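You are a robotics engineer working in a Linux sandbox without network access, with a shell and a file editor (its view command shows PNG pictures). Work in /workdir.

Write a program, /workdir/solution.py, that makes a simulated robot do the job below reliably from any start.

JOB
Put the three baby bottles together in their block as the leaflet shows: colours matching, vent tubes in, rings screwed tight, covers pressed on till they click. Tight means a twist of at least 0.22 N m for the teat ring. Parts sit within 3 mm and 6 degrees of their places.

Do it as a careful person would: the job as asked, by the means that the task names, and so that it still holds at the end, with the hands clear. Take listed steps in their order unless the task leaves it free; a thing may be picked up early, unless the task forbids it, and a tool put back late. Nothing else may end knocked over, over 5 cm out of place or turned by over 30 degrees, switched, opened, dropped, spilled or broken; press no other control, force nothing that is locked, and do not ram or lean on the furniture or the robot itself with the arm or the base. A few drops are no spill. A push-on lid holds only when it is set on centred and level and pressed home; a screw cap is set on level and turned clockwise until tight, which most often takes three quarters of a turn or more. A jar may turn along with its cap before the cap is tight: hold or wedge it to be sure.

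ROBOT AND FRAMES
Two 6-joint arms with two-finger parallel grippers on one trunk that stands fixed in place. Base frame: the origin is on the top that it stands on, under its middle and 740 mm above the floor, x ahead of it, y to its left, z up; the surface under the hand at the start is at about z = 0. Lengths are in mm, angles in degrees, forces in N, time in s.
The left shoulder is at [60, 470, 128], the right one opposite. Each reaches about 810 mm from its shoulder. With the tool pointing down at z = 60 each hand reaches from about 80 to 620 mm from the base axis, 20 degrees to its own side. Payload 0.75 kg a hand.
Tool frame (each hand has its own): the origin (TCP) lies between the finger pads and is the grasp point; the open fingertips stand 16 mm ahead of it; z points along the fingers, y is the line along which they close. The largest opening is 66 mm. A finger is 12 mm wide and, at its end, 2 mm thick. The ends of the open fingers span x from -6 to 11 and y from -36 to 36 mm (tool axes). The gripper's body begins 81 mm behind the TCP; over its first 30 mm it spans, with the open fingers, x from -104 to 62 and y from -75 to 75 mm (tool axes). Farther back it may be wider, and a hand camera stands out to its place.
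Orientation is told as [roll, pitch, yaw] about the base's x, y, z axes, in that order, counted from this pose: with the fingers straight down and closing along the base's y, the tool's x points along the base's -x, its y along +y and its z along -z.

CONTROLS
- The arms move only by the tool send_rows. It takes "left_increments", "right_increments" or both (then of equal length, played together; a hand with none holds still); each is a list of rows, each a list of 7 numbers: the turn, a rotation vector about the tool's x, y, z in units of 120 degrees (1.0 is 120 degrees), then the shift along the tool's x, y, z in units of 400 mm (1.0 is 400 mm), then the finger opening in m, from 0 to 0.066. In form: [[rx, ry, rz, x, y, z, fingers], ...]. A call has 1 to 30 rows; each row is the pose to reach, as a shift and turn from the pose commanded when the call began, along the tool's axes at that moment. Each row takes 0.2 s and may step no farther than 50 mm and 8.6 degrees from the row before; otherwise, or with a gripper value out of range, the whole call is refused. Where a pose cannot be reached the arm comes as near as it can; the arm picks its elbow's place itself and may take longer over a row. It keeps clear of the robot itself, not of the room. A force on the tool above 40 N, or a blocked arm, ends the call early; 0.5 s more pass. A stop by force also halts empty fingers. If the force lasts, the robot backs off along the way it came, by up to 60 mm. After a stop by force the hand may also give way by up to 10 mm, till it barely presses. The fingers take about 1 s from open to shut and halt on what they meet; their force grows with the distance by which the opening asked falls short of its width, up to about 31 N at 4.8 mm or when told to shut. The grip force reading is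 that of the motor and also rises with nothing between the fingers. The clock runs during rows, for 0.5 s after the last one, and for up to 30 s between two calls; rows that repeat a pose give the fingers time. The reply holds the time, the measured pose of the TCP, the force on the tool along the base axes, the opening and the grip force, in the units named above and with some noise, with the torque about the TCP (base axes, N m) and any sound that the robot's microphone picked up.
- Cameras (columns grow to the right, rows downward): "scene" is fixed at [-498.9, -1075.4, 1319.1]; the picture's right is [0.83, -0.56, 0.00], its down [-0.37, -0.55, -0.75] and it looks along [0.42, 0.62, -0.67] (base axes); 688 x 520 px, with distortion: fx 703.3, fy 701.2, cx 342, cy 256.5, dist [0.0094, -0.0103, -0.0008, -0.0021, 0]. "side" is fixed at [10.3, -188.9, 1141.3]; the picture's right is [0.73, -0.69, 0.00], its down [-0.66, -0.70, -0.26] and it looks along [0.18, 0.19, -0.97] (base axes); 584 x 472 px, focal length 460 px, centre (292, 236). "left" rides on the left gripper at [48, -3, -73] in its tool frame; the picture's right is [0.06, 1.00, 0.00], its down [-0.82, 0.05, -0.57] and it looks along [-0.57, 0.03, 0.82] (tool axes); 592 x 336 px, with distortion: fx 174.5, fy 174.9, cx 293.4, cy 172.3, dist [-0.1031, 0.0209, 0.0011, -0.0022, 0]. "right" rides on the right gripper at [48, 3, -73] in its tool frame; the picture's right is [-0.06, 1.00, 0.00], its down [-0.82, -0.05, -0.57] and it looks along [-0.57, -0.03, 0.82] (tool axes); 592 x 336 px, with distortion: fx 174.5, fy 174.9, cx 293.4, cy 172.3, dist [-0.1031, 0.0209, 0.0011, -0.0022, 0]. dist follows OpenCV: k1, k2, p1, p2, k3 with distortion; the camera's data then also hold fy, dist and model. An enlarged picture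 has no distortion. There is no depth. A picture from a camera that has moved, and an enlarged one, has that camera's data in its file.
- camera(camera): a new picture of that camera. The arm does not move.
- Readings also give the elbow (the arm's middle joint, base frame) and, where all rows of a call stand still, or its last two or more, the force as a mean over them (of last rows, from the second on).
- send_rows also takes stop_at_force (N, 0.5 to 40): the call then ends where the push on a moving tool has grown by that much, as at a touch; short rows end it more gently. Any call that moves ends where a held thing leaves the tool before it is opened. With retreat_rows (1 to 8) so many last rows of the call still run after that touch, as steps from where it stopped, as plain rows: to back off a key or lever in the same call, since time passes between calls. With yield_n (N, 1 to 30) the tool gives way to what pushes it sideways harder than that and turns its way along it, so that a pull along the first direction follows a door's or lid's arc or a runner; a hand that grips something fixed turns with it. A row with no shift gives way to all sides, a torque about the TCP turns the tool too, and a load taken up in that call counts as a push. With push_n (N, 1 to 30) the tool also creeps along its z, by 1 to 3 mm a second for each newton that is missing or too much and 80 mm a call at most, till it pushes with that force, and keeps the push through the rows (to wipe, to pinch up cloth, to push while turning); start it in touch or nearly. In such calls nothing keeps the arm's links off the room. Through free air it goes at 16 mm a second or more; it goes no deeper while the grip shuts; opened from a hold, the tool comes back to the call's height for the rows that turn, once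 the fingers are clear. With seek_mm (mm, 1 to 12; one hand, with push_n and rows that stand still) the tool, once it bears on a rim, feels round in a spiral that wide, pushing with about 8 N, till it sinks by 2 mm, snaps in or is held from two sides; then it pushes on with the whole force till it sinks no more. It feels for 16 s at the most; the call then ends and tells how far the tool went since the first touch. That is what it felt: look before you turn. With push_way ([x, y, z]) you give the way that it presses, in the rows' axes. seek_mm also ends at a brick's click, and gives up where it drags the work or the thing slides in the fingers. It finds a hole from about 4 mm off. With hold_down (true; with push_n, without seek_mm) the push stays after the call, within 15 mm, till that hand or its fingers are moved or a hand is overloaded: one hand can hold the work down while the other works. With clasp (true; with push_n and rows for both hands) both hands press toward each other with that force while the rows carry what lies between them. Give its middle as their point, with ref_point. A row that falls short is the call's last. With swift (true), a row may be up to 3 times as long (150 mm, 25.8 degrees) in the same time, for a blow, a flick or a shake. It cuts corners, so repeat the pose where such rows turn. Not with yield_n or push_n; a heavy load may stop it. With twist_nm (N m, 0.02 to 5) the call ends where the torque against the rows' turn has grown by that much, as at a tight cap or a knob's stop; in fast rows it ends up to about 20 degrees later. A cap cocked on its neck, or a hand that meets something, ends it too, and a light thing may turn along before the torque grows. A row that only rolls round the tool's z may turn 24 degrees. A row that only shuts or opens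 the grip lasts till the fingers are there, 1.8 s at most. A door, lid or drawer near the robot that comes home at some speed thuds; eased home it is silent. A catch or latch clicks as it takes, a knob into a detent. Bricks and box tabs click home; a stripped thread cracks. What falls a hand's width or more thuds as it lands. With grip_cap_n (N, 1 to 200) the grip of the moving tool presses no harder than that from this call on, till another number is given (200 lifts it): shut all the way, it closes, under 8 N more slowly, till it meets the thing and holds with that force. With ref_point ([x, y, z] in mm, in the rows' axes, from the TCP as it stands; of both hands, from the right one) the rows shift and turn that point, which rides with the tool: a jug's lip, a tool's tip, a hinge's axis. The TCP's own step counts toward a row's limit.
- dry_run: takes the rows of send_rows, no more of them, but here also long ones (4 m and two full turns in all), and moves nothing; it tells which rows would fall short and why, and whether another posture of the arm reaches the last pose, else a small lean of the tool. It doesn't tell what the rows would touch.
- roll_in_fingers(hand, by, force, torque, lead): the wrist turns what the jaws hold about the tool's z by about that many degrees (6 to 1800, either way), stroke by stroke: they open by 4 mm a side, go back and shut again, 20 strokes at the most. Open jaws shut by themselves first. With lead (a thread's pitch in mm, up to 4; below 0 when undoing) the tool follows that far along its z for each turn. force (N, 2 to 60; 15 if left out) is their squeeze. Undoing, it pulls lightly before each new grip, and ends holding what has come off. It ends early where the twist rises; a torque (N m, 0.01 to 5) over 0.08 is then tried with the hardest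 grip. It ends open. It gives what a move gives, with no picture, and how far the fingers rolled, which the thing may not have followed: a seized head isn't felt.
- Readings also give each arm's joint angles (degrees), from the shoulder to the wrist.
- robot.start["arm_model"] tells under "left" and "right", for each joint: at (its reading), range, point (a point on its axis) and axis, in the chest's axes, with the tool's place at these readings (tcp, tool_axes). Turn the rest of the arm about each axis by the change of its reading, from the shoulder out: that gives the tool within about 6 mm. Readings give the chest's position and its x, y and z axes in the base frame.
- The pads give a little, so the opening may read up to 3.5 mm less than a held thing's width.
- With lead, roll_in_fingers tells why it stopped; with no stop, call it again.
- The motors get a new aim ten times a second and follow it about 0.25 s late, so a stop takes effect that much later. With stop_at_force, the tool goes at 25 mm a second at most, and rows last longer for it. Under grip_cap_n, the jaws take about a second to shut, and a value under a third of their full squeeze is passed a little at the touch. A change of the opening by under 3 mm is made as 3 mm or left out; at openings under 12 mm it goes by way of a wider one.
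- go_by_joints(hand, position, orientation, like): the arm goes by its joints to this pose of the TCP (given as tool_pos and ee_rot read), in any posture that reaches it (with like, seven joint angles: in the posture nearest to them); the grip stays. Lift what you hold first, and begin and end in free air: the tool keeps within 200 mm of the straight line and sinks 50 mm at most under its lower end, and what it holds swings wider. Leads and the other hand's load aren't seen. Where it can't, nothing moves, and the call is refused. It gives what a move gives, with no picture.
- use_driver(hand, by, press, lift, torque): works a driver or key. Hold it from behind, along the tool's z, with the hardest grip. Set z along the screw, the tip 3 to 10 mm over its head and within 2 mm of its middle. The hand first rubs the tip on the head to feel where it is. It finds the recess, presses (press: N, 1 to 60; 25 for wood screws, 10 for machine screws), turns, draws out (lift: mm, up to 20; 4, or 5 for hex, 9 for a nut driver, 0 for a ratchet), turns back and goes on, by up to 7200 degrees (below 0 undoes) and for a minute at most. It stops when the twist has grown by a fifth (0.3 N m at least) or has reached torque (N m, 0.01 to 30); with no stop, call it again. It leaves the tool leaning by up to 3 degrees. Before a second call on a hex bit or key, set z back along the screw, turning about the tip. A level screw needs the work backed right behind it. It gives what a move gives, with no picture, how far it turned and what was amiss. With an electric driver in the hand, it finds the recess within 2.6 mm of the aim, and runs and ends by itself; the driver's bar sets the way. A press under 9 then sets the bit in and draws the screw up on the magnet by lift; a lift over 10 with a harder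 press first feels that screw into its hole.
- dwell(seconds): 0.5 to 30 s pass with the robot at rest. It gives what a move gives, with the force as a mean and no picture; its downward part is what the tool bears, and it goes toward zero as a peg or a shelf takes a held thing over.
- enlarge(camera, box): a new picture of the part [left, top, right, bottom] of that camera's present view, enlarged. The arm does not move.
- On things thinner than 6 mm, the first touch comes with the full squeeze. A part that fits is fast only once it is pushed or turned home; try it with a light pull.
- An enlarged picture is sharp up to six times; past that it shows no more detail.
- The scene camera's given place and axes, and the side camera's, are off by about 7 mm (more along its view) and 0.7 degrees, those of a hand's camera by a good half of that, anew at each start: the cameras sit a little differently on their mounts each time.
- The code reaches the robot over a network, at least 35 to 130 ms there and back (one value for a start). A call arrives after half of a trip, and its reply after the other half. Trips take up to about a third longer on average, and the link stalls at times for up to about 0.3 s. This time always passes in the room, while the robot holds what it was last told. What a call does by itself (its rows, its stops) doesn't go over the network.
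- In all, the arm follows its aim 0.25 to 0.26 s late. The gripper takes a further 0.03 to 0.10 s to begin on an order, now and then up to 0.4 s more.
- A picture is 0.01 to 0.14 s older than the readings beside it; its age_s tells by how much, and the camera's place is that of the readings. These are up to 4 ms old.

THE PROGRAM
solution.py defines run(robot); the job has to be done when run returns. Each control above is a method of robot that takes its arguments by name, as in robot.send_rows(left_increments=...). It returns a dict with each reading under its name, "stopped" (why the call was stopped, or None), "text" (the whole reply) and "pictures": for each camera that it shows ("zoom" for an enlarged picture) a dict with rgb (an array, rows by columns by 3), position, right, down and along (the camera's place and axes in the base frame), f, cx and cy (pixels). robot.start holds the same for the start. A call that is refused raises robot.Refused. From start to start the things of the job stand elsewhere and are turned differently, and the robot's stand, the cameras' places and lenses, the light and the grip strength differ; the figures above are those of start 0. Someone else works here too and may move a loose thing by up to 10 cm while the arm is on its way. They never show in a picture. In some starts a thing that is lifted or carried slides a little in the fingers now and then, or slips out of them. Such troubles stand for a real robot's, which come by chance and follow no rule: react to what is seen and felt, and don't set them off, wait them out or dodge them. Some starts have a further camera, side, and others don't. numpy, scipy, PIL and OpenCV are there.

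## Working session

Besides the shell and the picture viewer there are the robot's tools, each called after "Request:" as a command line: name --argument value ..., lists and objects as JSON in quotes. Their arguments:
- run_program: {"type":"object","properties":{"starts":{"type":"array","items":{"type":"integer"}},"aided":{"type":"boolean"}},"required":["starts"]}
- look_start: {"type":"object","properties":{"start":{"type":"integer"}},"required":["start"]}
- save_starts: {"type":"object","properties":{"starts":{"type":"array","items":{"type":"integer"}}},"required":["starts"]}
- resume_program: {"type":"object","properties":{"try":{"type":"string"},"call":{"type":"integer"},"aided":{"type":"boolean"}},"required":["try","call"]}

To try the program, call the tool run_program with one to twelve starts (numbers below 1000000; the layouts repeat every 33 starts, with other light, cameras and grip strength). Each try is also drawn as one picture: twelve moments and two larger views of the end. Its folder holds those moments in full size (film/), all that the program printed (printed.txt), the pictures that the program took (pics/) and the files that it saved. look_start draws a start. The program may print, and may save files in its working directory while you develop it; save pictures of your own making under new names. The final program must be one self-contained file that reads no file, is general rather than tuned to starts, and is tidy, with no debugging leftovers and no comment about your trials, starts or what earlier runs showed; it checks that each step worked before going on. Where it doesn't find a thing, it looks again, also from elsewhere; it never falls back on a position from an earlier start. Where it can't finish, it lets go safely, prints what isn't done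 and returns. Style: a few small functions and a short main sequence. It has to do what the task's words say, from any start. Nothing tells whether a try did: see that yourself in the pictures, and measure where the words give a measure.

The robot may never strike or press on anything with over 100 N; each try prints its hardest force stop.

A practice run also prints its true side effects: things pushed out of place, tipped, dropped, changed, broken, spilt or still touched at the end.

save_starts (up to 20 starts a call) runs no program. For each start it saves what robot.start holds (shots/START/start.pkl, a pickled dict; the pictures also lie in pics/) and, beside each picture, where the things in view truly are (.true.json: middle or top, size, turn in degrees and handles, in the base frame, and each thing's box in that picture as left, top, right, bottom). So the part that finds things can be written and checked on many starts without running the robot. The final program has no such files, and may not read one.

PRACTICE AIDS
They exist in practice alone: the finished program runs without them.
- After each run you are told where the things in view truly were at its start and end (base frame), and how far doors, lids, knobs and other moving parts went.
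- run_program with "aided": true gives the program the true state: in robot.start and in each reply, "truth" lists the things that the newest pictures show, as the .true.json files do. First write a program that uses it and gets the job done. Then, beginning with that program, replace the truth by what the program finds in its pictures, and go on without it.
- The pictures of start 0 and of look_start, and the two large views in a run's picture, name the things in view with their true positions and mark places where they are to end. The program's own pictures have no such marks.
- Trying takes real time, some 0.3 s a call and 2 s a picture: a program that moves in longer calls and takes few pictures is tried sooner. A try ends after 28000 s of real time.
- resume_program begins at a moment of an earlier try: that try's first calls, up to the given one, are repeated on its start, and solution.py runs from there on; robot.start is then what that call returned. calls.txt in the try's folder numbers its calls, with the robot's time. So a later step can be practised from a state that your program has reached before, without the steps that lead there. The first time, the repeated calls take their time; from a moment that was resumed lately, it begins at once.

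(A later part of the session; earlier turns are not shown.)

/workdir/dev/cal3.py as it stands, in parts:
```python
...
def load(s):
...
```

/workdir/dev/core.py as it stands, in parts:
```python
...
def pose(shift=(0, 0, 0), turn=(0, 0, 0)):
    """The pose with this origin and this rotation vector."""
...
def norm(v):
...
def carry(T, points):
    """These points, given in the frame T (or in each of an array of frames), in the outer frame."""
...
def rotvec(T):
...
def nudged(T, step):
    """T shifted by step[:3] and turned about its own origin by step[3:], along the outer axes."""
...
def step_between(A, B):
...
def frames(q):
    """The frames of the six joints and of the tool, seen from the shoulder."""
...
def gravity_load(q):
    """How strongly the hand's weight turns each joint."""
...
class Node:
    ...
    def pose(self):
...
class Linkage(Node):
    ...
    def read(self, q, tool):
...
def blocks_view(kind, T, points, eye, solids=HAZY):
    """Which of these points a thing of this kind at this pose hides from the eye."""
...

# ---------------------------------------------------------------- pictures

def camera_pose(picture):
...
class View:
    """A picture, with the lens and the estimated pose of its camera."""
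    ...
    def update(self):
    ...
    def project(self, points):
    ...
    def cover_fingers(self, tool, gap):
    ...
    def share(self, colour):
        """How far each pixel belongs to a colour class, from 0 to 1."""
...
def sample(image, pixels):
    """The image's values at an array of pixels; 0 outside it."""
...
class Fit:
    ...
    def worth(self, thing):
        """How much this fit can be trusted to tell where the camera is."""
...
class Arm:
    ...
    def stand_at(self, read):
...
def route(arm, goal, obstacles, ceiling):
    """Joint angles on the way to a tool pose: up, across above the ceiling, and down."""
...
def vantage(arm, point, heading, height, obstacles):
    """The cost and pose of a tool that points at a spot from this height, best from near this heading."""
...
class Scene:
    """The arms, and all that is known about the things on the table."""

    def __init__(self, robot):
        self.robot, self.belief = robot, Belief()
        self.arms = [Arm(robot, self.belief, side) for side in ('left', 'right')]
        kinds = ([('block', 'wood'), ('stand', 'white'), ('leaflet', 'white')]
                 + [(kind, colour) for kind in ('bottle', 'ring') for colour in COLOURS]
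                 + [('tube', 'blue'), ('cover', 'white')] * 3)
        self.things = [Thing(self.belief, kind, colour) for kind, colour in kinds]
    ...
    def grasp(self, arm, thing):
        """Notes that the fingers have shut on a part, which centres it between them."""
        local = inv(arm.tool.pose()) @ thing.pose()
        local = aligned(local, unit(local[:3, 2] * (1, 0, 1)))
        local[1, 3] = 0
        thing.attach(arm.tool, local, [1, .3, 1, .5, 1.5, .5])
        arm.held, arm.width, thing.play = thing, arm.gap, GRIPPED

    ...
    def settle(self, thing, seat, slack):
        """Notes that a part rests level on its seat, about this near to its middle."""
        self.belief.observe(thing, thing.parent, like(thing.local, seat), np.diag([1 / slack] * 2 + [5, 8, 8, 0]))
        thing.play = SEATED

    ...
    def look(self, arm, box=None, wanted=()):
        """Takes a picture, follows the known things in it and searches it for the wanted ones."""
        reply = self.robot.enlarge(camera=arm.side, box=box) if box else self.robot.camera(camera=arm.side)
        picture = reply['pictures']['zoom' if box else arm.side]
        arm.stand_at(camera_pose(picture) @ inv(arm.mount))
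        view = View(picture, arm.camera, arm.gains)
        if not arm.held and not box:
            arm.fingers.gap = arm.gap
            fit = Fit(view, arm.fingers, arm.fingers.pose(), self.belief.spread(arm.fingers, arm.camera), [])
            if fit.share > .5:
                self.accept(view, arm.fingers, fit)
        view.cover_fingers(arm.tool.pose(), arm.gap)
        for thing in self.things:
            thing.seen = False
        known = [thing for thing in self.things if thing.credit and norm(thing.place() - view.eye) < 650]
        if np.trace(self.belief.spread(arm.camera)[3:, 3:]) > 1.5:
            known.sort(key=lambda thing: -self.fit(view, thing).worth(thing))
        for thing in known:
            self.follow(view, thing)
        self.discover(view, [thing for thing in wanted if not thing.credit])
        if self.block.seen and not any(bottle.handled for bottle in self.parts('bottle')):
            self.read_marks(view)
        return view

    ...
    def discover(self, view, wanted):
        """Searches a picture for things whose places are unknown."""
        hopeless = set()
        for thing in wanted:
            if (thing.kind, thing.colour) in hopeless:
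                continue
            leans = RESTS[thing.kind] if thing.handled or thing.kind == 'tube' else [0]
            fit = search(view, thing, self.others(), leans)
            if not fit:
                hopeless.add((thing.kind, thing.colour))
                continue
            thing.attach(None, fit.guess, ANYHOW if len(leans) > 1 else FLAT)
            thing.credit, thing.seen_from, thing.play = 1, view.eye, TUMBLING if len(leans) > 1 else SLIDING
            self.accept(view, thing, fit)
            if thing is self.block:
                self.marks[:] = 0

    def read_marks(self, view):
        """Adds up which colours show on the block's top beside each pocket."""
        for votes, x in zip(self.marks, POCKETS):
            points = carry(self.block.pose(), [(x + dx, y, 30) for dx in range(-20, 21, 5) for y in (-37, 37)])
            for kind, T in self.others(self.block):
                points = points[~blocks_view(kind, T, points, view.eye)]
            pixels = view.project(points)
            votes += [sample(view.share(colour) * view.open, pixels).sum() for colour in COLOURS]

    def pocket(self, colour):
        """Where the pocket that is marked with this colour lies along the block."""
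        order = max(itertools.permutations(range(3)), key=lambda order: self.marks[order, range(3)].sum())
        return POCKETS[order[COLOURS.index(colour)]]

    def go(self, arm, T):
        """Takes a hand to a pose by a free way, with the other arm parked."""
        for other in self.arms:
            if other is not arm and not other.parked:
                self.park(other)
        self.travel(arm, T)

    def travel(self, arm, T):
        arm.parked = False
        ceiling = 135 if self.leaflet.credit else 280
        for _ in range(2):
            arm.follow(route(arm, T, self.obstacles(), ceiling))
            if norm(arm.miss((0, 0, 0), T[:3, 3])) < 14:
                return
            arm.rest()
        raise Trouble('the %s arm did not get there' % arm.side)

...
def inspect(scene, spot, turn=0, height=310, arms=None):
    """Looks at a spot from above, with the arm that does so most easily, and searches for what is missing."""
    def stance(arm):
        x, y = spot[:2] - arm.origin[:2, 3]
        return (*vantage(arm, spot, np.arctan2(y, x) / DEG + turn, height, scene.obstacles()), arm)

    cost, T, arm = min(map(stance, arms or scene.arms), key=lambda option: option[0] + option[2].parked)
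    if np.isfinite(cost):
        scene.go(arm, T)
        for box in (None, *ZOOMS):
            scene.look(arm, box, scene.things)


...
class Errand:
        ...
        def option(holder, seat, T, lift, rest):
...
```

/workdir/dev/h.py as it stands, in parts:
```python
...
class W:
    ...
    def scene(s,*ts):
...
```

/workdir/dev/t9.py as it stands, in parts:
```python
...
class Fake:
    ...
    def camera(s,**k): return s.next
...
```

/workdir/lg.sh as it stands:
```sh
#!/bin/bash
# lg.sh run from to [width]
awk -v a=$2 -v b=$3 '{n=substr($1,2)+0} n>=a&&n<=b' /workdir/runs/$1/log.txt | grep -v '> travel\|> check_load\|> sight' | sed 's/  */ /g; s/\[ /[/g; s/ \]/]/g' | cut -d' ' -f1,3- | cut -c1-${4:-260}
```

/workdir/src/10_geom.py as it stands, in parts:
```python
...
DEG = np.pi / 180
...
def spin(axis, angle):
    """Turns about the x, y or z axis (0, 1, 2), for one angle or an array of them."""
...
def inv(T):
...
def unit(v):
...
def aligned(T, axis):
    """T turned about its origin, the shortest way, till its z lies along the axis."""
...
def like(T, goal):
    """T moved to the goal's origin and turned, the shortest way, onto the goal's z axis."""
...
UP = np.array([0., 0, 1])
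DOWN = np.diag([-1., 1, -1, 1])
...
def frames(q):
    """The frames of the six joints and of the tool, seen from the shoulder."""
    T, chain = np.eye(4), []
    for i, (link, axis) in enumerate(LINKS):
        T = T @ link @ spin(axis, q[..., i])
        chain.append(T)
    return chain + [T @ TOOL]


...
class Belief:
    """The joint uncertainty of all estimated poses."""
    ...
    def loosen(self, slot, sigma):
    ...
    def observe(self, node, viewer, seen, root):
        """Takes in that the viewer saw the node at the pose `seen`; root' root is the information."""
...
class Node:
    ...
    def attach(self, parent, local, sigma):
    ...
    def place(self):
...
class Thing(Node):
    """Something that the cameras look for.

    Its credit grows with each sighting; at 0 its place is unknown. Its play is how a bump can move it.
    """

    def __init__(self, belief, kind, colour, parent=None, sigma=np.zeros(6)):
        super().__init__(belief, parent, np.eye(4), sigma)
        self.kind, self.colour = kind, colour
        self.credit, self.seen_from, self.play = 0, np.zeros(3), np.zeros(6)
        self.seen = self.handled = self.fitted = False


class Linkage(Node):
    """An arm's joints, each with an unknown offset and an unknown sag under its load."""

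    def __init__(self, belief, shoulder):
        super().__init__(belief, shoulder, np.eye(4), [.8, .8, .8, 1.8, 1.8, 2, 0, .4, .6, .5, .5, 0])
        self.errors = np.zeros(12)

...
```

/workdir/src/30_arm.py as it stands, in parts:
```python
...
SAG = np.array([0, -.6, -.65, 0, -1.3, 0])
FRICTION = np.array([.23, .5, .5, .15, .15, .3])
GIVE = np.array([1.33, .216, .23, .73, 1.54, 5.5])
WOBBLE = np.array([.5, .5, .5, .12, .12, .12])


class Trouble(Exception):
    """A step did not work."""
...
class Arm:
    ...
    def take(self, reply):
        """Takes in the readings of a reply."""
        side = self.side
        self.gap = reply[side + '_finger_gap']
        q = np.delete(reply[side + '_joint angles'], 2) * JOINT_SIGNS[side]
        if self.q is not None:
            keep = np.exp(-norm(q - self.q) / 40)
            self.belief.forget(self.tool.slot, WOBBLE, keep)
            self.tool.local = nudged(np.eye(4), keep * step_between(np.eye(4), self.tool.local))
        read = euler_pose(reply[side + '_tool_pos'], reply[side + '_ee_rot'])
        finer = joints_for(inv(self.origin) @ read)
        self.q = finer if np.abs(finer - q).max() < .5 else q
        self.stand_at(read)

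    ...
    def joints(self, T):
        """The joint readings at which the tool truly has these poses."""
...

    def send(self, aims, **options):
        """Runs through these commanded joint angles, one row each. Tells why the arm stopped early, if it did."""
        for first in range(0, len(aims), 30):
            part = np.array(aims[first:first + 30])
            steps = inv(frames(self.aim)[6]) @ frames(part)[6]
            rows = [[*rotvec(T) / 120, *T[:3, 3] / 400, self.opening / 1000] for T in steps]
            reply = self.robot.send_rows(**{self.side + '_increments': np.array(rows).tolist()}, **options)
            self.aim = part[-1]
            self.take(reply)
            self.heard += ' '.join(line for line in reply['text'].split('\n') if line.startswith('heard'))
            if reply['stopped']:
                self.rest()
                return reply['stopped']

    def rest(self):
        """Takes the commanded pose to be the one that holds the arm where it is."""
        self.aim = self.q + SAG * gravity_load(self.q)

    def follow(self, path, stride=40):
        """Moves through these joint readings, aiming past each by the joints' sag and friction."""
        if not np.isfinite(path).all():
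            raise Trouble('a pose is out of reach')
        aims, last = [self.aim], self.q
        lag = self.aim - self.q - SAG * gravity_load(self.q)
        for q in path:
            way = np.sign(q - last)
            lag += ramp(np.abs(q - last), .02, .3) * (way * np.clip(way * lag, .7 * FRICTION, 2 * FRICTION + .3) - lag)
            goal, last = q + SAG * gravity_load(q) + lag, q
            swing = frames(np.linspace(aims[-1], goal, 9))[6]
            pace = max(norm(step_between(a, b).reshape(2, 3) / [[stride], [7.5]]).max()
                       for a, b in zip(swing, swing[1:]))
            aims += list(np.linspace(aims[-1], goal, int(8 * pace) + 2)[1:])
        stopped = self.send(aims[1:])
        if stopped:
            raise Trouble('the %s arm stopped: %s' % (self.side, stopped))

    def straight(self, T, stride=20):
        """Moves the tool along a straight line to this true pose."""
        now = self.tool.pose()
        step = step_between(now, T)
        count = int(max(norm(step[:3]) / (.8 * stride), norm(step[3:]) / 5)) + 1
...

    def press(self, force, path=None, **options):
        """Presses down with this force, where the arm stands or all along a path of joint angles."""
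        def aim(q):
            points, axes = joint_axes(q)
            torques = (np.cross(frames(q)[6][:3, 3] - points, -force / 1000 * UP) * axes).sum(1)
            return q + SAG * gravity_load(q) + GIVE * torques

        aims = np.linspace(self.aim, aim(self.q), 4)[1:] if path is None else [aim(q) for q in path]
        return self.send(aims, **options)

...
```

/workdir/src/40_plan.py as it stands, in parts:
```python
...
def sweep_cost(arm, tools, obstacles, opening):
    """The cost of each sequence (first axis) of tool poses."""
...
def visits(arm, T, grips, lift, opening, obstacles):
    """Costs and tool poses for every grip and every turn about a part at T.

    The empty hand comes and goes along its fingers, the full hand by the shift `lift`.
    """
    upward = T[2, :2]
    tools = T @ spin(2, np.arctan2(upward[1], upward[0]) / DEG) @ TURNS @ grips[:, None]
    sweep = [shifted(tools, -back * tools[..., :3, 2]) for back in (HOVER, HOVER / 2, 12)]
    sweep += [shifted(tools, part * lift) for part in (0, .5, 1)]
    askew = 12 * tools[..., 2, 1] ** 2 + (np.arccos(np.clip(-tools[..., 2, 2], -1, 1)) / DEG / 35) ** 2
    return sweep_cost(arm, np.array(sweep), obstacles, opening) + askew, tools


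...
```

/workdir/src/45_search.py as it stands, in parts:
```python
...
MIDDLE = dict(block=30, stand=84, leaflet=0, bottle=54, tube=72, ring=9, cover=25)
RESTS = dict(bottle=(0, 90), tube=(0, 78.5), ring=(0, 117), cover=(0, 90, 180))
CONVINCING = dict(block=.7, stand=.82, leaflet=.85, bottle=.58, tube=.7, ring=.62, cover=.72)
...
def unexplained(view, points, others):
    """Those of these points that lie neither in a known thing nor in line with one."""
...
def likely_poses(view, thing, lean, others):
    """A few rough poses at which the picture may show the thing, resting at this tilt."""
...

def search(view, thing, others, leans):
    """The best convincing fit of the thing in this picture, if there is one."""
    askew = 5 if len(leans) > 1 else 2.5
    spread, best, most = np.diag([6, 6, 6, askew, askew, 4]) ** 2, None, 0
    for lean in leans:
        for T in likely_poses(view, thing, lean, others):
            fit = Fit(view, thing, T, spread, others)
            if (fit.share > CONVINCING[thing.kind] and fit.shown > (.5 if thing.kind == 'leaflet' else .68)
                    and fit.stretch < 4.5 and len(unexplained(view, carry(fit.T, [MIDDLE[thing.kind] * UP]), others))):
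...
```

```bash
cd /workdir; cat /tmp/t26.out; ./lg.sh 021_start6 474 514 330 | grep -v ' trim \|> locate\|> survey' | sed 's/block [^;]*; //; s/-\?bottle[OPG] [0-9][^;]*; //; s/-\?tube[012] [0-9][^;]*; //' | cut -c1-200; grep -h 'heard' runs/021_start[246]/log.txt | cut -c1-140
```

```text
== {}
tube   57 med [ 0.52 -0.11 -0.84  0.78  1.    0.91] sd [0.96 0.92 1.49 0.84 1.08 0.18]
tubeS  24 med [ 0.22 -0.15 -0.89  0.52  0.    0.9 ] sd [1.31 0.88 0.53 0.53 0.   0.07]
ring   25 med [-0.68 -0.54 -1.81  0.55  1.    0.77] sd [1.19 0.57 1.18 1.01 0.94 0.03]
ringS  102 med [-0.31 -0.06  0.13  0.26  0.    0.71] sd [1.22 0.74 1.03 0.19 0.   0.07]
cover  34 med [-2.47 -0.58 -3.63  2.87  1.    0.69] sd [1.14 0.52 1.4  2.79 2.34 0.09]
coverS 29 med [-0.31 -0.01 -2.    0.68  0.    0.95] sd [0.53 0.37 1.05 0.68 0.   0.05]
#474 . r9 p[166.3 -671.7 271.2] F[0 3 -3] Tz-0.12 gap65.9 
#475 look r 
#476 look r 
#477 look r 
#477 > install cover0 ringO
#477 > pick right cover0 [183.4 -283.6 30.2]t0 [0. 0. 55.]
#477 > reach_for right cover0 [183.4 -283.6 30.2]t0 66
#478 . r17 p[179.5 -270.8 89.6] F[0 0 3] Tz-0.03 gap65.9 
#479 look r cover0 0.99 v1.0 s0.7 [181.9 -286.1 0.3] e[-5 -3 0] t0/0
#480 . r3 p[180.6 -274.5 49.1] F[0 1 4] Tz0.05 gap65.9 
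#481 look r cover0 0.91 v1.0 s1.1 [181.9 -286.2 0.3] e[-5 -3 0] t0/0
#482 . r2 p[181.1 -274.3 37.7] F[0 2 4] Tz0.01 gap65.9 
#483 . r1 p[180.8 -274.8 37.] F[0 1 2] Tz-0.10 gap65.9 
#484 . r1 p[181.5 -274.3 28.3] F[-1 1 3] Tz-0.04 gap65.9 
#485 . r1 p[181. -274.9 28.4] F[1 0 2] Tz0.03 gap65.9 
#486 . r1 p[180.9 -275.3 27.7] F[2 3 3] Tz0.06 gap45.9 {'grip_cap_n': 16} 
#487 . r4 p[180. -274.9 81.] F[-1 0 -5] Tz0.00 gap45.9 
#488 look r cover0 0.77 v0.7 s1.5 [1. -0. 26.6] ax[0.2 0.2] e[-5 -2 0] t2/0
#488 > put right ringO [0. 0. 11.]t0 [117.4 -30.5 146.2]t0
#489 . r12 p[108. -23.4 206.9] F[0 -9 -4] Tz0.04 gap45.9 
#490 look r ringO 0.66 v0.5 s0.8 [-0.5 -0.3 100.6] ax[-0. -0.] e[-3 -1 0] t0/0; cover0 0.67 v0.6 s1.0 [0.6 -0.1 27.2] ax[0.1 0.3] e[-3 -1 -1] t0/1; -tube2 0.00 v0.0 s0.0 [0. 0. 41.5] ax[0. 0.] e[-4 1 
#491 . r5 p[108. -22.5 167.4] F[0 1 3] Tz0.03 gap48.9 
#492 look r ringO 0.59 v0.3 s0.5 [-0.4 -0.3 100.6] ax[-0. -0.] e[-3 -1 0] t0/0; cover0 0.89 v0.7 s0.3 [0.7 -0.1 27.3] ax[0.6 0.2] e[-3 -2 -1] t0/1; -tube2 0.00 v0.0 s0.0 [0. 0. 41.5] ax[0. 0.] e[-4 0 
#493 . r1 p[109.3 -22.7 165.9] F[1 0 1] Tz0.03 gap48.9 
#494 . r1 p[109.5 -22.4 162.1] F[0 2 3] Tz0.01 gap48.9 
#495 . r1 p[109.5 -22.9 161.6] F[0 3 2] Tz0.00 gap48.9 
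#496 . r2 p[110.2 -20.4 152.1] F[0 2 6] Tz-0.07 gap48.7 
#496 > let_go right ringO
#497 . r1 p[110. -21.3 148.2] F[-1 -3 0] Tz0.00 gap64.7 
#498 . r5 p[110.2 -20.3 201.] F[0 0 -3] Tz-0.09 gap64.7 
#499 look r -ringO 0.15 v0.4 s0.8 [-0.5 -0.3 100.6] ax[-0. -0.] e[-3 -2 0] t0/0; cover0 0.99 v1.0 s0.9 [0.1 -1.2 11.7] ax[0.1 0.3] e[-3 -1 -1] t0/0; -tube2 0.00 v0.0 s0.0 [0. 0. 41.5] ax[0. 0.] e[-4 -
#499 > click_on cover0
#499 > reach_for right cover0 [117.8 -27.2 188.3]t0 0
#500 . r6 p[113.4 -21.3 250.1] F[0 -10 -4] Tz0.09 gap11.1 
#501 look r -ringO 0.15 v0.3 s1.6 [-0.4 -0.3 100.6] ax[-0. -0.] e[-3 -2 0] t0/0; cover0 0.98 v1.0 s0.2 [0.2 -1.3 11.7] ax[0.1 0.1] e[-3 -1 -1] t0/0; -tube2 0.00 v0.0 s0.0 [0. 0. 41.5] ax[0. 0.] e[-4 -
#502 . r3 p[108.3 -20.8 207.9] F[2 11 4] Tz0.06 gap0.0 
#503 look r -ringO 0.22 v0.2 s1.4 [-0.5 -0.3 100.6] ax[-0. -0.] e[-3 -2 0] t0/0; cover0 0.98 v0.8 s0.4 [0.2 -1.3 11.5] ax[0.1 -0.1] e[-3 -1 -1] t0/0; -tube2 0.00 v0.0 s0.0 [0. 0. 41.5] ax[0. 0.] e[-4 
#504 . r2 p[108.2 -20.1 197.] F[0 9 3] Tz0.01 gap0.0 
#505 . r1 p[109.1 -20.3 196.2] F[1 6 2] Tz-0.10 gap0.0 
#506 . r1 p[110.1 -20.5 196.3] F[1 2 1] Tz-0.01 gap0.0 
#507 . r1 p[110.2 -20. 190.7] F[1 6 2] Tz-0.01 gap0.0 
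#508 . r1 p[110.8 -18.9 189.3] F[1 7 10] Tz0.01 gap0.0 
#509 . r3 p[110. -19.5 188.9] F[0 -4 14] Tz-0.05 gap0.0 
#510 . r3 p[110. -19.5 187.6] F[0 -4 21] Tz-0.17 gap0.0 heard: snap
#511 . r3 p[109.7 -18.9 187.9] F[1 -2 2] Tz-0.10 gap0.0 
#511 > let_go right
#512 . r1 p[109.3 -17.9 188.4] F[1 1 2] Tz-0.06 gap16.0 
#513 . r4 p[105.8 -17.7 244.6] F[-1 -11 -6] Tz0.07 gap16.0 
#514 look r -ringO 0.11 v0.4 s1.5 [-0.5 -0.3 100.6] ax[-0. -0.] e[-3 -2 0] t0/0; cover0 0.99 v0.9 s0.4 [0.2 -1.1 11.3] ax[0.1 -0.5] e[-3 -1 -1] t0/0; -tube2 0.00 v0.0 s0.0 [0. 0. 41.5] ax[0. 0.] e[-4 
#514 === step 10 fit_cover real 1354
#514 > install cover2 ringP
#514 > pick right cover2 [324. -468.2 30.1]t0 [0. 0. 55.]
#514 > reach_for right cover2 [324. -468.2 30.1]t0 66
#569 804s   . r3 p[ 212.1 -120.6  184.2] F[-2 -6 20] Tz-0.11 gap0.0  heard: snap
#611 848s   . r3 p[188.4 -28.6 184. ] F[ 1  4 25] Tz-0.09 gap0.0  heard: snap
#661 900s   . r3 p[165.7  57.9 183.5] F[ 2  5 15] Tz0.01 gap0.0  heard: snap
#537 714s   . r3 p[ 254.  -175.5  185.1] F[ 2  3 22] Tz-0.02 gap0.0  heard: snap
#585 761s   . r3 p[202.5 -91.7 184.9] F[ 2  2 23] Tz0.00 gap0.0  heard: snap
#647 818s   . r3 p[151.5  -9.5 184.6] F[ 2  2 23] Tz0.02 gap0.0  heard: snap
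#510 655s   . r3 p[110.  -19.5 187.6] F[ 0 -4 21] Tz-0.17 gap0.0  heard: snap
#563 705s   . r3 p[ 107.8 -115.4  187.3] F[-2 -4 24] Tz-0.12 gap0.0  heard: snap
#620 762s   . r3 p[109.9  69.8 191.1] F[ 1 -4 12] Tz-0.06 gap0.0  heard: snap
```

```bash
cd /workdir; mkdir -p old021; cp src/*.py old021/; python3 - <<'E'
import re
s=open('src/30_arm.py').read()
s=s.replace("""FRICTION = np.array([.23, .5, .5, .15, .15, .3])
GIVE = np.array([1.33, .216, .23, .73, 1.54, 5.5])
""","""GIVE = np.array([1.33, .216, .23, .73, 1.54, 5.5])
QUIVER = np.array([.4, .9, -.8, .4, .5, .5])
""")
s=s.replace("""        self.gap = reply[side + '_finger_gap']
""","""        self.gap, self.force = reply[side + '_finger_gap'], norm(np.array(reply[side + '_wrist_force']))
""")
a=s.index("    def send(self"); b=s.index("    def press(self")
s=s[:a]+'''    def send(self, aims, **options):
        """Runs through these commanded joint angles, one row each. Tells why the arm stopped early, if it did."""
        for first in range(0, len(aims), 30):
            part = np.array(aims[first:first + 30])
            steps = inv(frames(self.aim)[6]) @ frames(part)[6]
            rows = np.array([[*rotvec(T) / 120, *T[:3, 3] / 400, self.opening / 1000] for T in steps])
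            try:
                reply = self.robot.send_rows(**{self.side + '_increments': rows.tolist()}, **options)
            except self.robot.Refused as refusal:
                raise Trouble('a move was refused: %s' % refusal)
            self.aim = part[-1]
            self.take(reply)
            self.heard += ' '.join(line for line in reply['text'].split('\\n') if line.startswith('heard'))
            if reply['stopped']:
                self.rest()
                return reply['stopped']

    def rest(self):
        """Takes the commanded pose to be the one that holds the arm where it is."""
        self.aim = self.q + SAG * gravity_load(self.q)

    def follow(self, path):
        """Moves through these joint readings. A fading quiver keeps the joints from sticking short of the end."""
        if not np.isfinite(path).all():
            raise Trouble('a pose is out of reach')
        aims = [self.aim]
        for q in path:
            goal = q + SAG * gravity_load(q)
            tools = frames(np.linspace(aims[-1], goal, 9))[6]
            pace = max(norm(step_between(a, b).reshape(2, 3) / [[30], [5.5]]).max() for a, b in zip(tools, tools[1:]))
            aims += list(np.linspace(aims[-1], goal, int(8 * pace) + 2)[1:])
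        aims = aims[1:] + aims[-1:] * 7
        to_come = np.arange(len(aims))[::-1, None]
        stopped = self.send(aims + QUIVER * np.minimum(to_come / 8, 1) * (-1) ** to_come)
        if stopped:
            raise Trouble('the %s arm stopped: %s' % (self.side, stopped))

    def fly(self, path):
        """Follows a path that ends in free air, where the arm shows what its commands truly come to."""
        self.follow(path)
        if self.force > 14:
            raise Trouble('the %s arm has met something' % self.side)
        self.rest()

    def line(self, T):
        """The joint readings along a straight line to this true pose of the tool."""
        now = self.tool.pose()
        step = step_between(now, T)
        count = int(max(norm(step[:3]) / 16, norm(step[3:]) / 5)) + 1
        return self.joints(np.array([nudged(now, step * (i + 1) / count) for i in range(count)]))

    def miss(self, T, point=(0, 0, 0)):
        """How far a point of the tool frame is from where this pose would have it."""
        return carry(self.tool.pose(), point) - carry(T, point)

    def reach(self, T, within=np.inf, point=(0, 0, 0)):
        """Goes straight to a pose in free air, and corrects it while a point of the tool is farther off than this."""
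        for _ in range(3):
            self.fly(self.line(T))
            if norm(self.miss(T, point) * (1, 1, .5)) < within:
                break

'''+s[b:]
open('src/30_arm.py','w').write(s)

s=open('src/40_plan.py').read()
s=s.replace("""    return sweep_cost(arm, np.array(sweep), obstacles, opening) + askew, tools""",
"""    blind = (np.maximum(grips[:, 2:3, 0] - .34, 0) / .33) ** 2
    return sweep_cost(arm, np.array(sweep), obstacles, opening) + askew + blind, tools""")
open('src/40_plan.py','w').write(s)
E
cat /tmp/t26.out; grep -h 'stopped' runs/021_start0/log.txt | cut -c1-400 | head -5; python3 - <<'E'
import pickle
st,rec,ev=pickle.load(open('/workdir/runs/021_start0/rec.pkl','rb'))
seen=set()
for r in rec:
    if r[2].get('stopped'): print(r[2]['stopped'])
st,rec,ev=pickle.load(open('/workdir/runs/021_start6/rec.pkl','rb'))
print([r[2]['stopped'] for r in rec if r[2].get('stopped')][:1])
E
```

```text
== {}
tube   57 med [ 0.52 -0.11 -0.84  0.78  1.    0.91] sd [0.96 0.92 1.49 0.84 1.08 0.18]
tubeS  24 med [ 0.22 -0.15 -0.89  0.52  0.    0.9 ] sd [1.31 0.88 0.53 0.53 0.   0.07]
ring   25 med [-0.68 -0.54 -1.81  0.55  1.    0.77] sd [1.19 0.57 1.18 1.01 0.94 0.03]
ringS  102 med [-0.31 -0.06  0.13  0.26  0.    0.71] sd [1.22 0.74 1.03 0.19 0.   0.07]
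cover  34 med [-2.47 -0.58 -3.63  2.87  1.    0.69] sd [1.14 0.52 1.4  2.79 2.34 0.09]
coverS 29 med [-0.31 -0.01 -2.    0.68  0.    0.95] sd [0.53 0.37 1.05 0.68 0.   0.05]
== {'rk': 24.4, 'dc': 0.45, 'dk': 0.6}
tube   57 med [ 0.31 -0.11 -0.86  0.62  1.    0.91] sd [1.51 0.69 2.   1.36 1.08 0.16]
tubeS  24 med [ 0.19 -0.27 -0.87  0.31  0.    0.91] sd [1.04 0.54 0.66 0.43 0.   0.07]
ring   25 med [-0.42 -0.56 -1.78  0.63  1.    0.79] sd [1.16 0.64 1.12 1.05 0.94 0.03]
ringS  101 med [-0.16 -0.08  0.26  0.25  0.    0.72] sd [1.23 0.83 0.96 0.32 0.   0.06]
cover  35 med [-2.   -0.45 -2.96  4.4   1.    0.71] sd [1.33 0.47 1.57 3.27 2.31 0.09]
coverS 30 med [ 0.46 -0.09 -0.16  0.55  0.    0.95] sd [0.76 0.37 1.14 0.89 0.   0.05]
== {'rl': 21.6, 'dc': 0.45, 'hc': 0.7, 'dk': 0.6, 'df': 0.2}
tube   57 med [ 0.29  0.14 -0.5   0.62  1.    0.91] sd [1.19 0.94 1.67 0.8  1.08 0.16]
tubeS  24 med [ 0.29 -0.14 -0.65  0.41  0.    0.91] sd [1.4  0.91 0.87 0.4  0.   0.07]
ring   25 med [-0.17 -0.57 -1.6   0.43  1.    0.77] sd [1.16 0.65 1.2  0.63 0.94 0.03]
ringS  101 med [-0.11  0.06  0.28  0.22  0.    0.75] sd [1.25 0.82 1.01 0.2  0.   0.06]
cover  35 med [-1.78 -0.5  -1.79  2.64  1.    0.68] sd [1.16 0.5  1.31 2.97 2.31 0.1 ]
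coverS 30 med [0.5  0.   0.36 0.63 0.   0.95] sd [0.74 0.35 1.09 0.74 0.   0.05]
#189 250s     . l3 p[186.7 234.2 139.4] F[-1  0  0] Tz0.10 gap34.9  stops so far: 1, the hardest at 52 N | stopped in row 3 (left hand): the force on the tool passed its limit at 52 N (the readings are from after the stop); the commanded pose is now the measured one
#189 250s     !! TROUBLE the left arm stopped: stopped in row 3 (left hand): the force on the tool passed its limit at 52 N (the readings are from after the stop); the commanded pose is now the measured one
#489 595s         . l8 p[285.9 205.3 305.7] F[-2  2 -2] Tz0.05 gap0.0  heard: thud | stops so far: 1, the hardest at 52 N | stopped in row 6 (left hand): the held thing left the tool; the commanded pose is now the measured one
#489 595s         !! TROUBLE the left arm stopped: stopped in row 6 (left hand): the held thing left the tool; the commanded pose is now the measured one
stopped in row 3 (left hand): the force on the tool passed its limit at 52 N (the readings are from after the stop); the commanded pose is now the measured one
stopped in row 6 (left hand): the held thing left the tool; the commanded pose is now the measured one
['stopped in row 7 (right hand): the torque grew by the amount asked; the commanded pose is now the measured one']
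```

```bash
cd /workdir; python3 - <<'E'
s=open('src/10_geom.py').read()
s=s.replace('''    Its credit grows with each sighting; at 0 its place is unknown. Its play is how a bump can move it.
    """
''','''    Its credit grows with each sighting; at 0 its place is unknown. Its play is how a bump can move it.
    A part belongs on a seat, which is a pose in the frame of its holder.
    """
''')
s=s.replace('''        self.seen = self.handled = self.fitted = False
''','''        self.seen = self.handled = self.fitted = False
        self.holder, self.seat, self.turned = None, None, 0

    def known(self):
        return self.credit > 0 and (not isinstance(self.parent, Thing) or self.parent.known())

    def rides_on(self, other):
        return isinstance(self.parent, Thing) and (self.parent is other or self.parent.rides_on(other))
''')
open('src/10_geom.py','w').write(s)

s=open('src/45_search.py').read()
a=s.index('def search(')
s=s[:a]+'''def search(view, thing, others, leans, riders):
    """The best convincing fit of the thing on the table, with what rides on it, if this picture has one."""
    askew = 5 if len(leans) > 1 else 2.5
    spread, best, most = np.diag([6, 6, 6, askew, askew, 4]) ** 2, None, 0
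    in_sight = .4 if riders else .5 if thing.kind == 'leaflet' else .68
    for lean in leans:
        for T in likely_poses(view, thing, lean, others):
            if thing.kind == 'block' and T[:3, 0] @ thing.pose()[:3, 0] < 0:
                T = T @ spin(2, 180)
            fit = Fit(view, thing, T, spread, others + [(kind, T @ local) for kind, local in riders])
            if (fit.share > CONVINCING[thing.kind] * (.85 if riders else 1) and fit.shown > in_sight and fit.stretch < 4.5
                    and len(unexplained(view, carry(fit.T, [MIDDLE[thing.kind] * UP]), others))):
                merit = fit.share * (2 + fit.shown) - fit.stretch / 20
                best, most = (fit, merit) if merit > most else (best, most)
    return best
'''
open('src/45_search.py','w').write(s)
E
cat > src/50_scene.py <<'E'


# ---------------------------------------------------------------- the scene

# The spread of a thing that has just been found, and the play of a thing, by how it rests.
FLAT, ANYHOW = [40, 40, .3, .1, .1, 20], [40, 40, 5, 5, 5, 20]
SLIDING, TUMBLING, SEATED = np.array([(2, 2, 0, 0, 0, 1), (2, 2, 1.5, 1.5, 1.5, 1), (.5, .5, 0, 0, 0, 0)])
GRIPPED = np.array([1.5, .5, 1.5, 1, 2.5, 1])
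SURE = 2


class Scene:
    """The arms, and all that is known about the things on the table."""

    def __init__(self, robot):
        self.robot, self.belief = robot, Belief()
        self.arms = [Arm(robot, self.belief, side) for side in ('left', 'right')]
        kinds = ([('block', 'wood'), ('stand', 'white'), ('leaflet', 'white')]
                 + [(kind, colour) for kind in ('bottle', 'ring') for colour in COLOURS]
                 + [('tube', 'blue'), ('cover', 'white')] * 3)
        self.things = [Thing(self.belief, kind, colour) for kind, colour in kinds]
        self.block, self.stand, self.leaflet = self.things[:3]
        self.sought, self.marks = list(self.things), np.zeros((len(POCKETS), len(COLOURS)))

    def parts(self, kind):
        return [thing for thing in self.things if thing.kind == kind]

    def lose(self, thing):
        thing.attach(None, thing.pose(), ANYHOW)
        thing.credit = 0

    def doubt(self, thing):
        """Marks a thing to be looked at again."""
        thing.credit = min(thing.credit, 1)

    def shake(self, thing, amount):
        self.belief.loosen(thing.slot, amount * thing.play)

    def grasp(self, arm, thing):
        """Notes that the fingers have shut on a part, which centres it between them."""
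        local = inv(arm.tool.pose()) @ thing.pose()
        local = aligned(local, unit(local[:3, 2] * (1, 0, 1)))
        local[1, 3] = 0
        thing.attach(arm.tool, local, [1, .3, 1, .5, 1.5, .5])
        arm.held, thing.play = thing, GRIPPED

    def release(self, arm, holder):
        thing, arm.held = arm.held, None
        thing.attach(holder, inv(holder.pose()) @ thing.pose() if holder else thing.pose(), [1.5, 1.5, 2, 2, 2, 2])
        thing.play = TUMBLING

    def settle(self, thing, seat, slack):
        """Notes that a part rests level on its seat, about this near to its middle."""
        self.belief.observe(thing, thing.parent, like(thing.local, seat), np.diag([1 / slack] * 2 + [5, 8, 8, 0]))
        thing.play = SEATED

    def others(self, *left_out):
        return [(thing.kind, thing.pose()) for thing in self.things if thing.known() and thing not in left_out]

    def obstacles(self, *left_out):
        fixed = [('mast', pose((-10, 0, 0)))] + [('shoulder', arm.origin) for arm in self.arms]
        return fixed + self.others(*left_out, *[arm.held for arm in self.arms])

    def look(self, arm, box=None, wanted=()):
        """Takes a picture, follows the known things in it and searches it for the wanted ones."""
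        reply = self.robot.enlarge(camera=arm.side, box=box) if box else self.robot.camera(camera=arm.side)
        picture = reply['pictures']['zoom' if box else arm.side]
        arm.stand_at(camera_pose(picture) @ inv(arm.mount))
        view = View(picture, arm.camera, arm.gains)
        if not arm.held and not box:
            arm.fingers.gap = arm.gap
            fit = Fit(view, arm.fingers, arm.fingers.pose(), self.belief.spread(arm.fingers, arm.camera), [])
            if fit.share > .5:
                self.accept(view, arm.fingers, fit)
        view.cover_fingers(arm.tool.pose(), arm.gap)
        for thing in self.things:
            thing.seen = False
        near = [thing for thing in self.things if thing.known() and norm(thing.place() - view.eye) < 650]
        if np.trace(self.belief.spread(arm.camera)[3:, 3:]) > 1.5:
            near.sort(key=lambda thing: -self.fit(view, thing).worth(thing))
        for thing in near:
            self.follow(view, thing)
        self.discover(view, [thing for thing in wanted if not thing.credit])
        if self.block.seen and not any(bottle.handled for bottle in self.parts('bottle')):
            self.read_marks(view)
        return view

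    def accept(self, view, thing, fit):
        self.belief.observe(thing, view.camera, fit.seen, fit.root)
        view.update()
        thing.seen = True

    def fit(self, view, thing, plays=1):
        spread = self.belief.spread(thing, view.camera) + np.diag((plays * thing.play + [.7, .7, .7, .3, .3, .3]) ** 2)
        return Fit(view, thing, thing.pose(), spread, self.others(thing))

    def follow(self, view, thing):
        """Fits a thing near where it is believed to be, or else a little farther off, and keeps count of its credit."""
        self.shake(thing, .05)
        fit, convincing = self.fit(view, thing), CONVINCING[thing.kind]
        if fit.share < convincing and fit.shown > .4 and norm(thing.place() - view.eye) < 280:
            wide = self.fit(view, thing, 4)
            fit = wide if wide.share > max(.92 * convincing, fit.share + .12) else fit
        enough = convincing * (.6 if thing.parent else .75 if thing.credit >= SURE else .92)
        if fit.share > enough and fit.met > 12 and fit.stretch < 5:
            surprise = self.belief.surprise(thing, view.camera, fit.seen, fit.root)
            if surprise > 4:
                self.shake(thing, 2)
                surprise = self.belief.surprise(thing, view.camera, fit.seen, fit.root)
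            fit.root /= max(surprise / 3.5, 1) ** 2
            self.accept(view, thing, fit)
            if (norm(view.eye - thing.seen_from) > 60 or thing.parent) and fit.shown > (.3 if thing.credit > 1 else .4):
                thing.credit, thing.seen_from = min(thing.credit + 1, SURE + 1), view.eye
        elif fit.shown > .55 and unit(view.eye - thing.place())[2] > .6:
            if not thing.parent or thing.credit < SURE:
                thing.credit -= 1
                if not thing.credit:
                    self.lose(thing)

    def discover(self, view, wanted):
        """Searches a picture for things whose places are unknown."""
        hopeless = set()
        for thing in wanted:
            if thing.handled and self.find_on_seat(view, thing) or (thing.kind, thing.colour) in hopeless:
                continue
            leans = RESTS[thing.kind] if thing.handled or thing.kind == 'tube' else [0]
            riders = [(part.kind, inv(thing.pose()) @ part.pose()) for part in self.things if part.rides_on(thing)]
            fit = search(view, thing, self.others(), leans, riders)
            if fit:
                thing.attach(None, fit.guess, ANYHOW if len(leans) > 1 else FLAT)
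                thing.credit, thing.seen_from, thing.play = 1, view.eye, TUMBLING if len(leans) > 1 else SLIDING
                self.accept(view, thing, fit)
            else:
                hopeless.add((thing.kind, thing.colour))

    def find_on_seat(self, view, thing):
        """Whether a lost part shows on its seat, or askew on it."""
        spread = np.diag([5, 5, 6, 8, 8, 1]) ** 2
        guess = thing.holder.pose() @ thing.seat @ pose(4 * UP)
        fit = Fit(view, thing, guess, spread, self.others())
        if thing.holder.known() and fit.share > .9 * CONVINCING[thing.kind] and fit.shown > .5 and fit.stretch < 4:
            thing.attach(thing.holder, inv(thing.holder.pose()) @ guess, ANYHOW)
            thing.credit, thing.seen_from, thing.play = 1, view.eye, TUMBLING
            self.accept(view, thing, fit)
        return thing.seen

    def read_marks(self, view):
        """Adds up which colours show on the block's top beside each pocket."""
        for votes, x in zip(self.marks, POCKETS):
            points = carry(self.block.pose(), [(x + dx, y, 30) for dx in range(-20, 21, 5) for y in (-37, 37)])
            for kind, T in self.others(self.block):
                points = points[~blocks_view(kind, T, points, view.eye)]
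            pixels = view.project(points)
            votes += [sample(view.share(colour) * view.open, pixels).sum() for colour in COLOURS]

    def pocket(self, colour):
        """Where the pocket that is marked with this colour lies along the block."""
        order = max(itertools.permutations(range(3)), key=lambda order: self.marks[order, range(3)].sum())
        return POCKETS[order[COLOURS.index(colour)]]

    def go(self, arm, T):
        """Takes a hand to a pose by a free way, with the other arm parked."""
        for other in self.arms:
            if other is not arm and not other.parked:
                self.park(other)
        self.travel(arm, T)

    def travel(self, arm, T):
        arm.parked = False
        ceiling = 135 if self.leaflet.credit else 280
        for _ in range(2):
            arm.fly(route(arm, T, self.obstacles(), ceiling))
            if norm(arm.miss(T)) < 14:
                return
        raise Trouble('the %s arm did not get there' % arm.side)

    def park(self, arm):
        self.travel(arm, pose(arm.origin[:3, 3] + (210, 0, 190)) @ DOWN)
        arm.parked = True


# ---------------------------------------------------------------- looking round

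ZOOMS = ([40, 0, 336, 168], [256, 0, 552, 168])
SPOTS = ((230, 60), (380, 260), (470, 480), (250, 520), (130, 290))


class Missing(Trouble):
    """Something is nowhere to be found."""


def inspect(scene, spot, turn=0, height=310, arms=None):
    """Looks at a spot from above, with the arm that does so most easily, and searches for what is missing."""
    def stance(arm):
        x, y = spot[:2] - arm.origin[:2, 3]
        return (*vantage(arm, spot, np.arctan2(y, x) / DEG + turn, height, scene.obstacles()), arm)

    cost, T, arm = min(map(stance, arms or scene.arms), key=lambda option: option[0] + option[2].parked)
    if np.isfinite(cost):
        scene.go(arm, T)
        for box in (None, *ZOOMS):
            scene.look(arm, box, scene.sought)


def survey(scene, turn):
    """Looks all over the table, for as long as something is missing."""
    for arm, side in zip(scene.arms, (1, -1)):
        for x, y in SPOTS:
            if not all(thing.credit for thing in scene.sought):
                inspect(scene, np.array([x, side * y, 0.]), turn * side, arms=[arm])


def confirm(scene, turn):
    """Looks at the last known place of each thing that is in doubt."""
    for thing in scene.sought:
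        if thing.credit < SURE and thing.seen_from.any():
            inspect(scene, carry(thing.pose(), MIDDLE[thing.kind] * UP) * (1, 1, 0), turn, 310 if thing.parent else 270)


def locate(scene):
    """Makes sure of the place of every thing, by looking from more and more sides."""
    for turn in (0, 70, -70, 140, -140):
        confirm(scene, turn + 45)
        confirm(scene, turn - 45)
        survey(scene, turn)
        if all(thing.credit >= SURE for thing in scene.sought):
            return
        if turn:
            scene.sought = [thing for thing in scene.sought if thing.credit or thing.kind not in ('stand', 'leaflet')]
    missing = {thing.kind for thing in scene.sought if not thing.credit}
    if missing:
        raise Missing('a %s is nowhere to be seen' % ' and a '.join(missing))
    for thing in scene.sought:
        thing.credit = max(thing.credit, SURE)
E
cat /tmp/t26.out | tail -14
```

```text
== {'rk': 24.4, 'dc': 0.45, 'dk': 0.6}
tube   57 med [ 0.31 -0.11 -0.86  0.62  1.    0.91] sd [1.51 0.69 2.   1.36 1.08 0.16]
tubeS  24 med [ 0.19 -0.27 -0.87  0.31  0.    0.91] sd [1.04 0.54 0.66 0.43 0.   0.07]
ring   25 med [-0.42 -0.56 -1.78  0.63  1.    0.79] sd [1.16 0.64 1.12 1.05 0.94 0.03]
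ringS  101 med [-0.16 -0.08  0.26  0.25  0.    0.72] sd [1.23 0.83 0.96 0.32 0.   0.06]
cover  35 med [-2.   -0.45 -2.96  4.4   1.    0.71] sd [1.33 0.47 1.57 3.27 2.31 0.09]
coverS 30 med [ 0.46 -0.09 -0.16  0.55  0.    0.95] sd [0.76 0.37 1.14 0.89 0.   0.05]
== {'rl': 21.6, 'dc': 0.45, 'hc': 0.7, 'dk': 0.6, 'df': 0.2}
tube   57 med [ 0.29  0.14 -0.5   0.62  1.    0.91] sd [1.19 0.94 1.67 0.8  1.08 0.16]
tubeS  24 med [ 0.29 -0.14 -0.65  0.41  0.    0.91] sd [1.4  0.91 0.87 0.4  0.   0.07]
ring   25 med [-0.17 -0.57 -1.6   0.43  1.    0.77] sd [1.16 0.65 1.2  0.63 0.94 0.03]
ringS  101 med [-0.11  0.06  0.28  0.22  0.    0.75] sd [1.25 0.82 1.01 0.2  0.   0.06]
cover  35 med [-1.78 -0.5  -1.79  2.64  1.    0.68] sd [1.16 0.5  1.31 2.97 2.31 0.1 ]
coverS 30 med [0.5  0.   0.36 0.63 0.   0.95] sd [0.74 0.35 1.09 0.74 0.   0.05]
```

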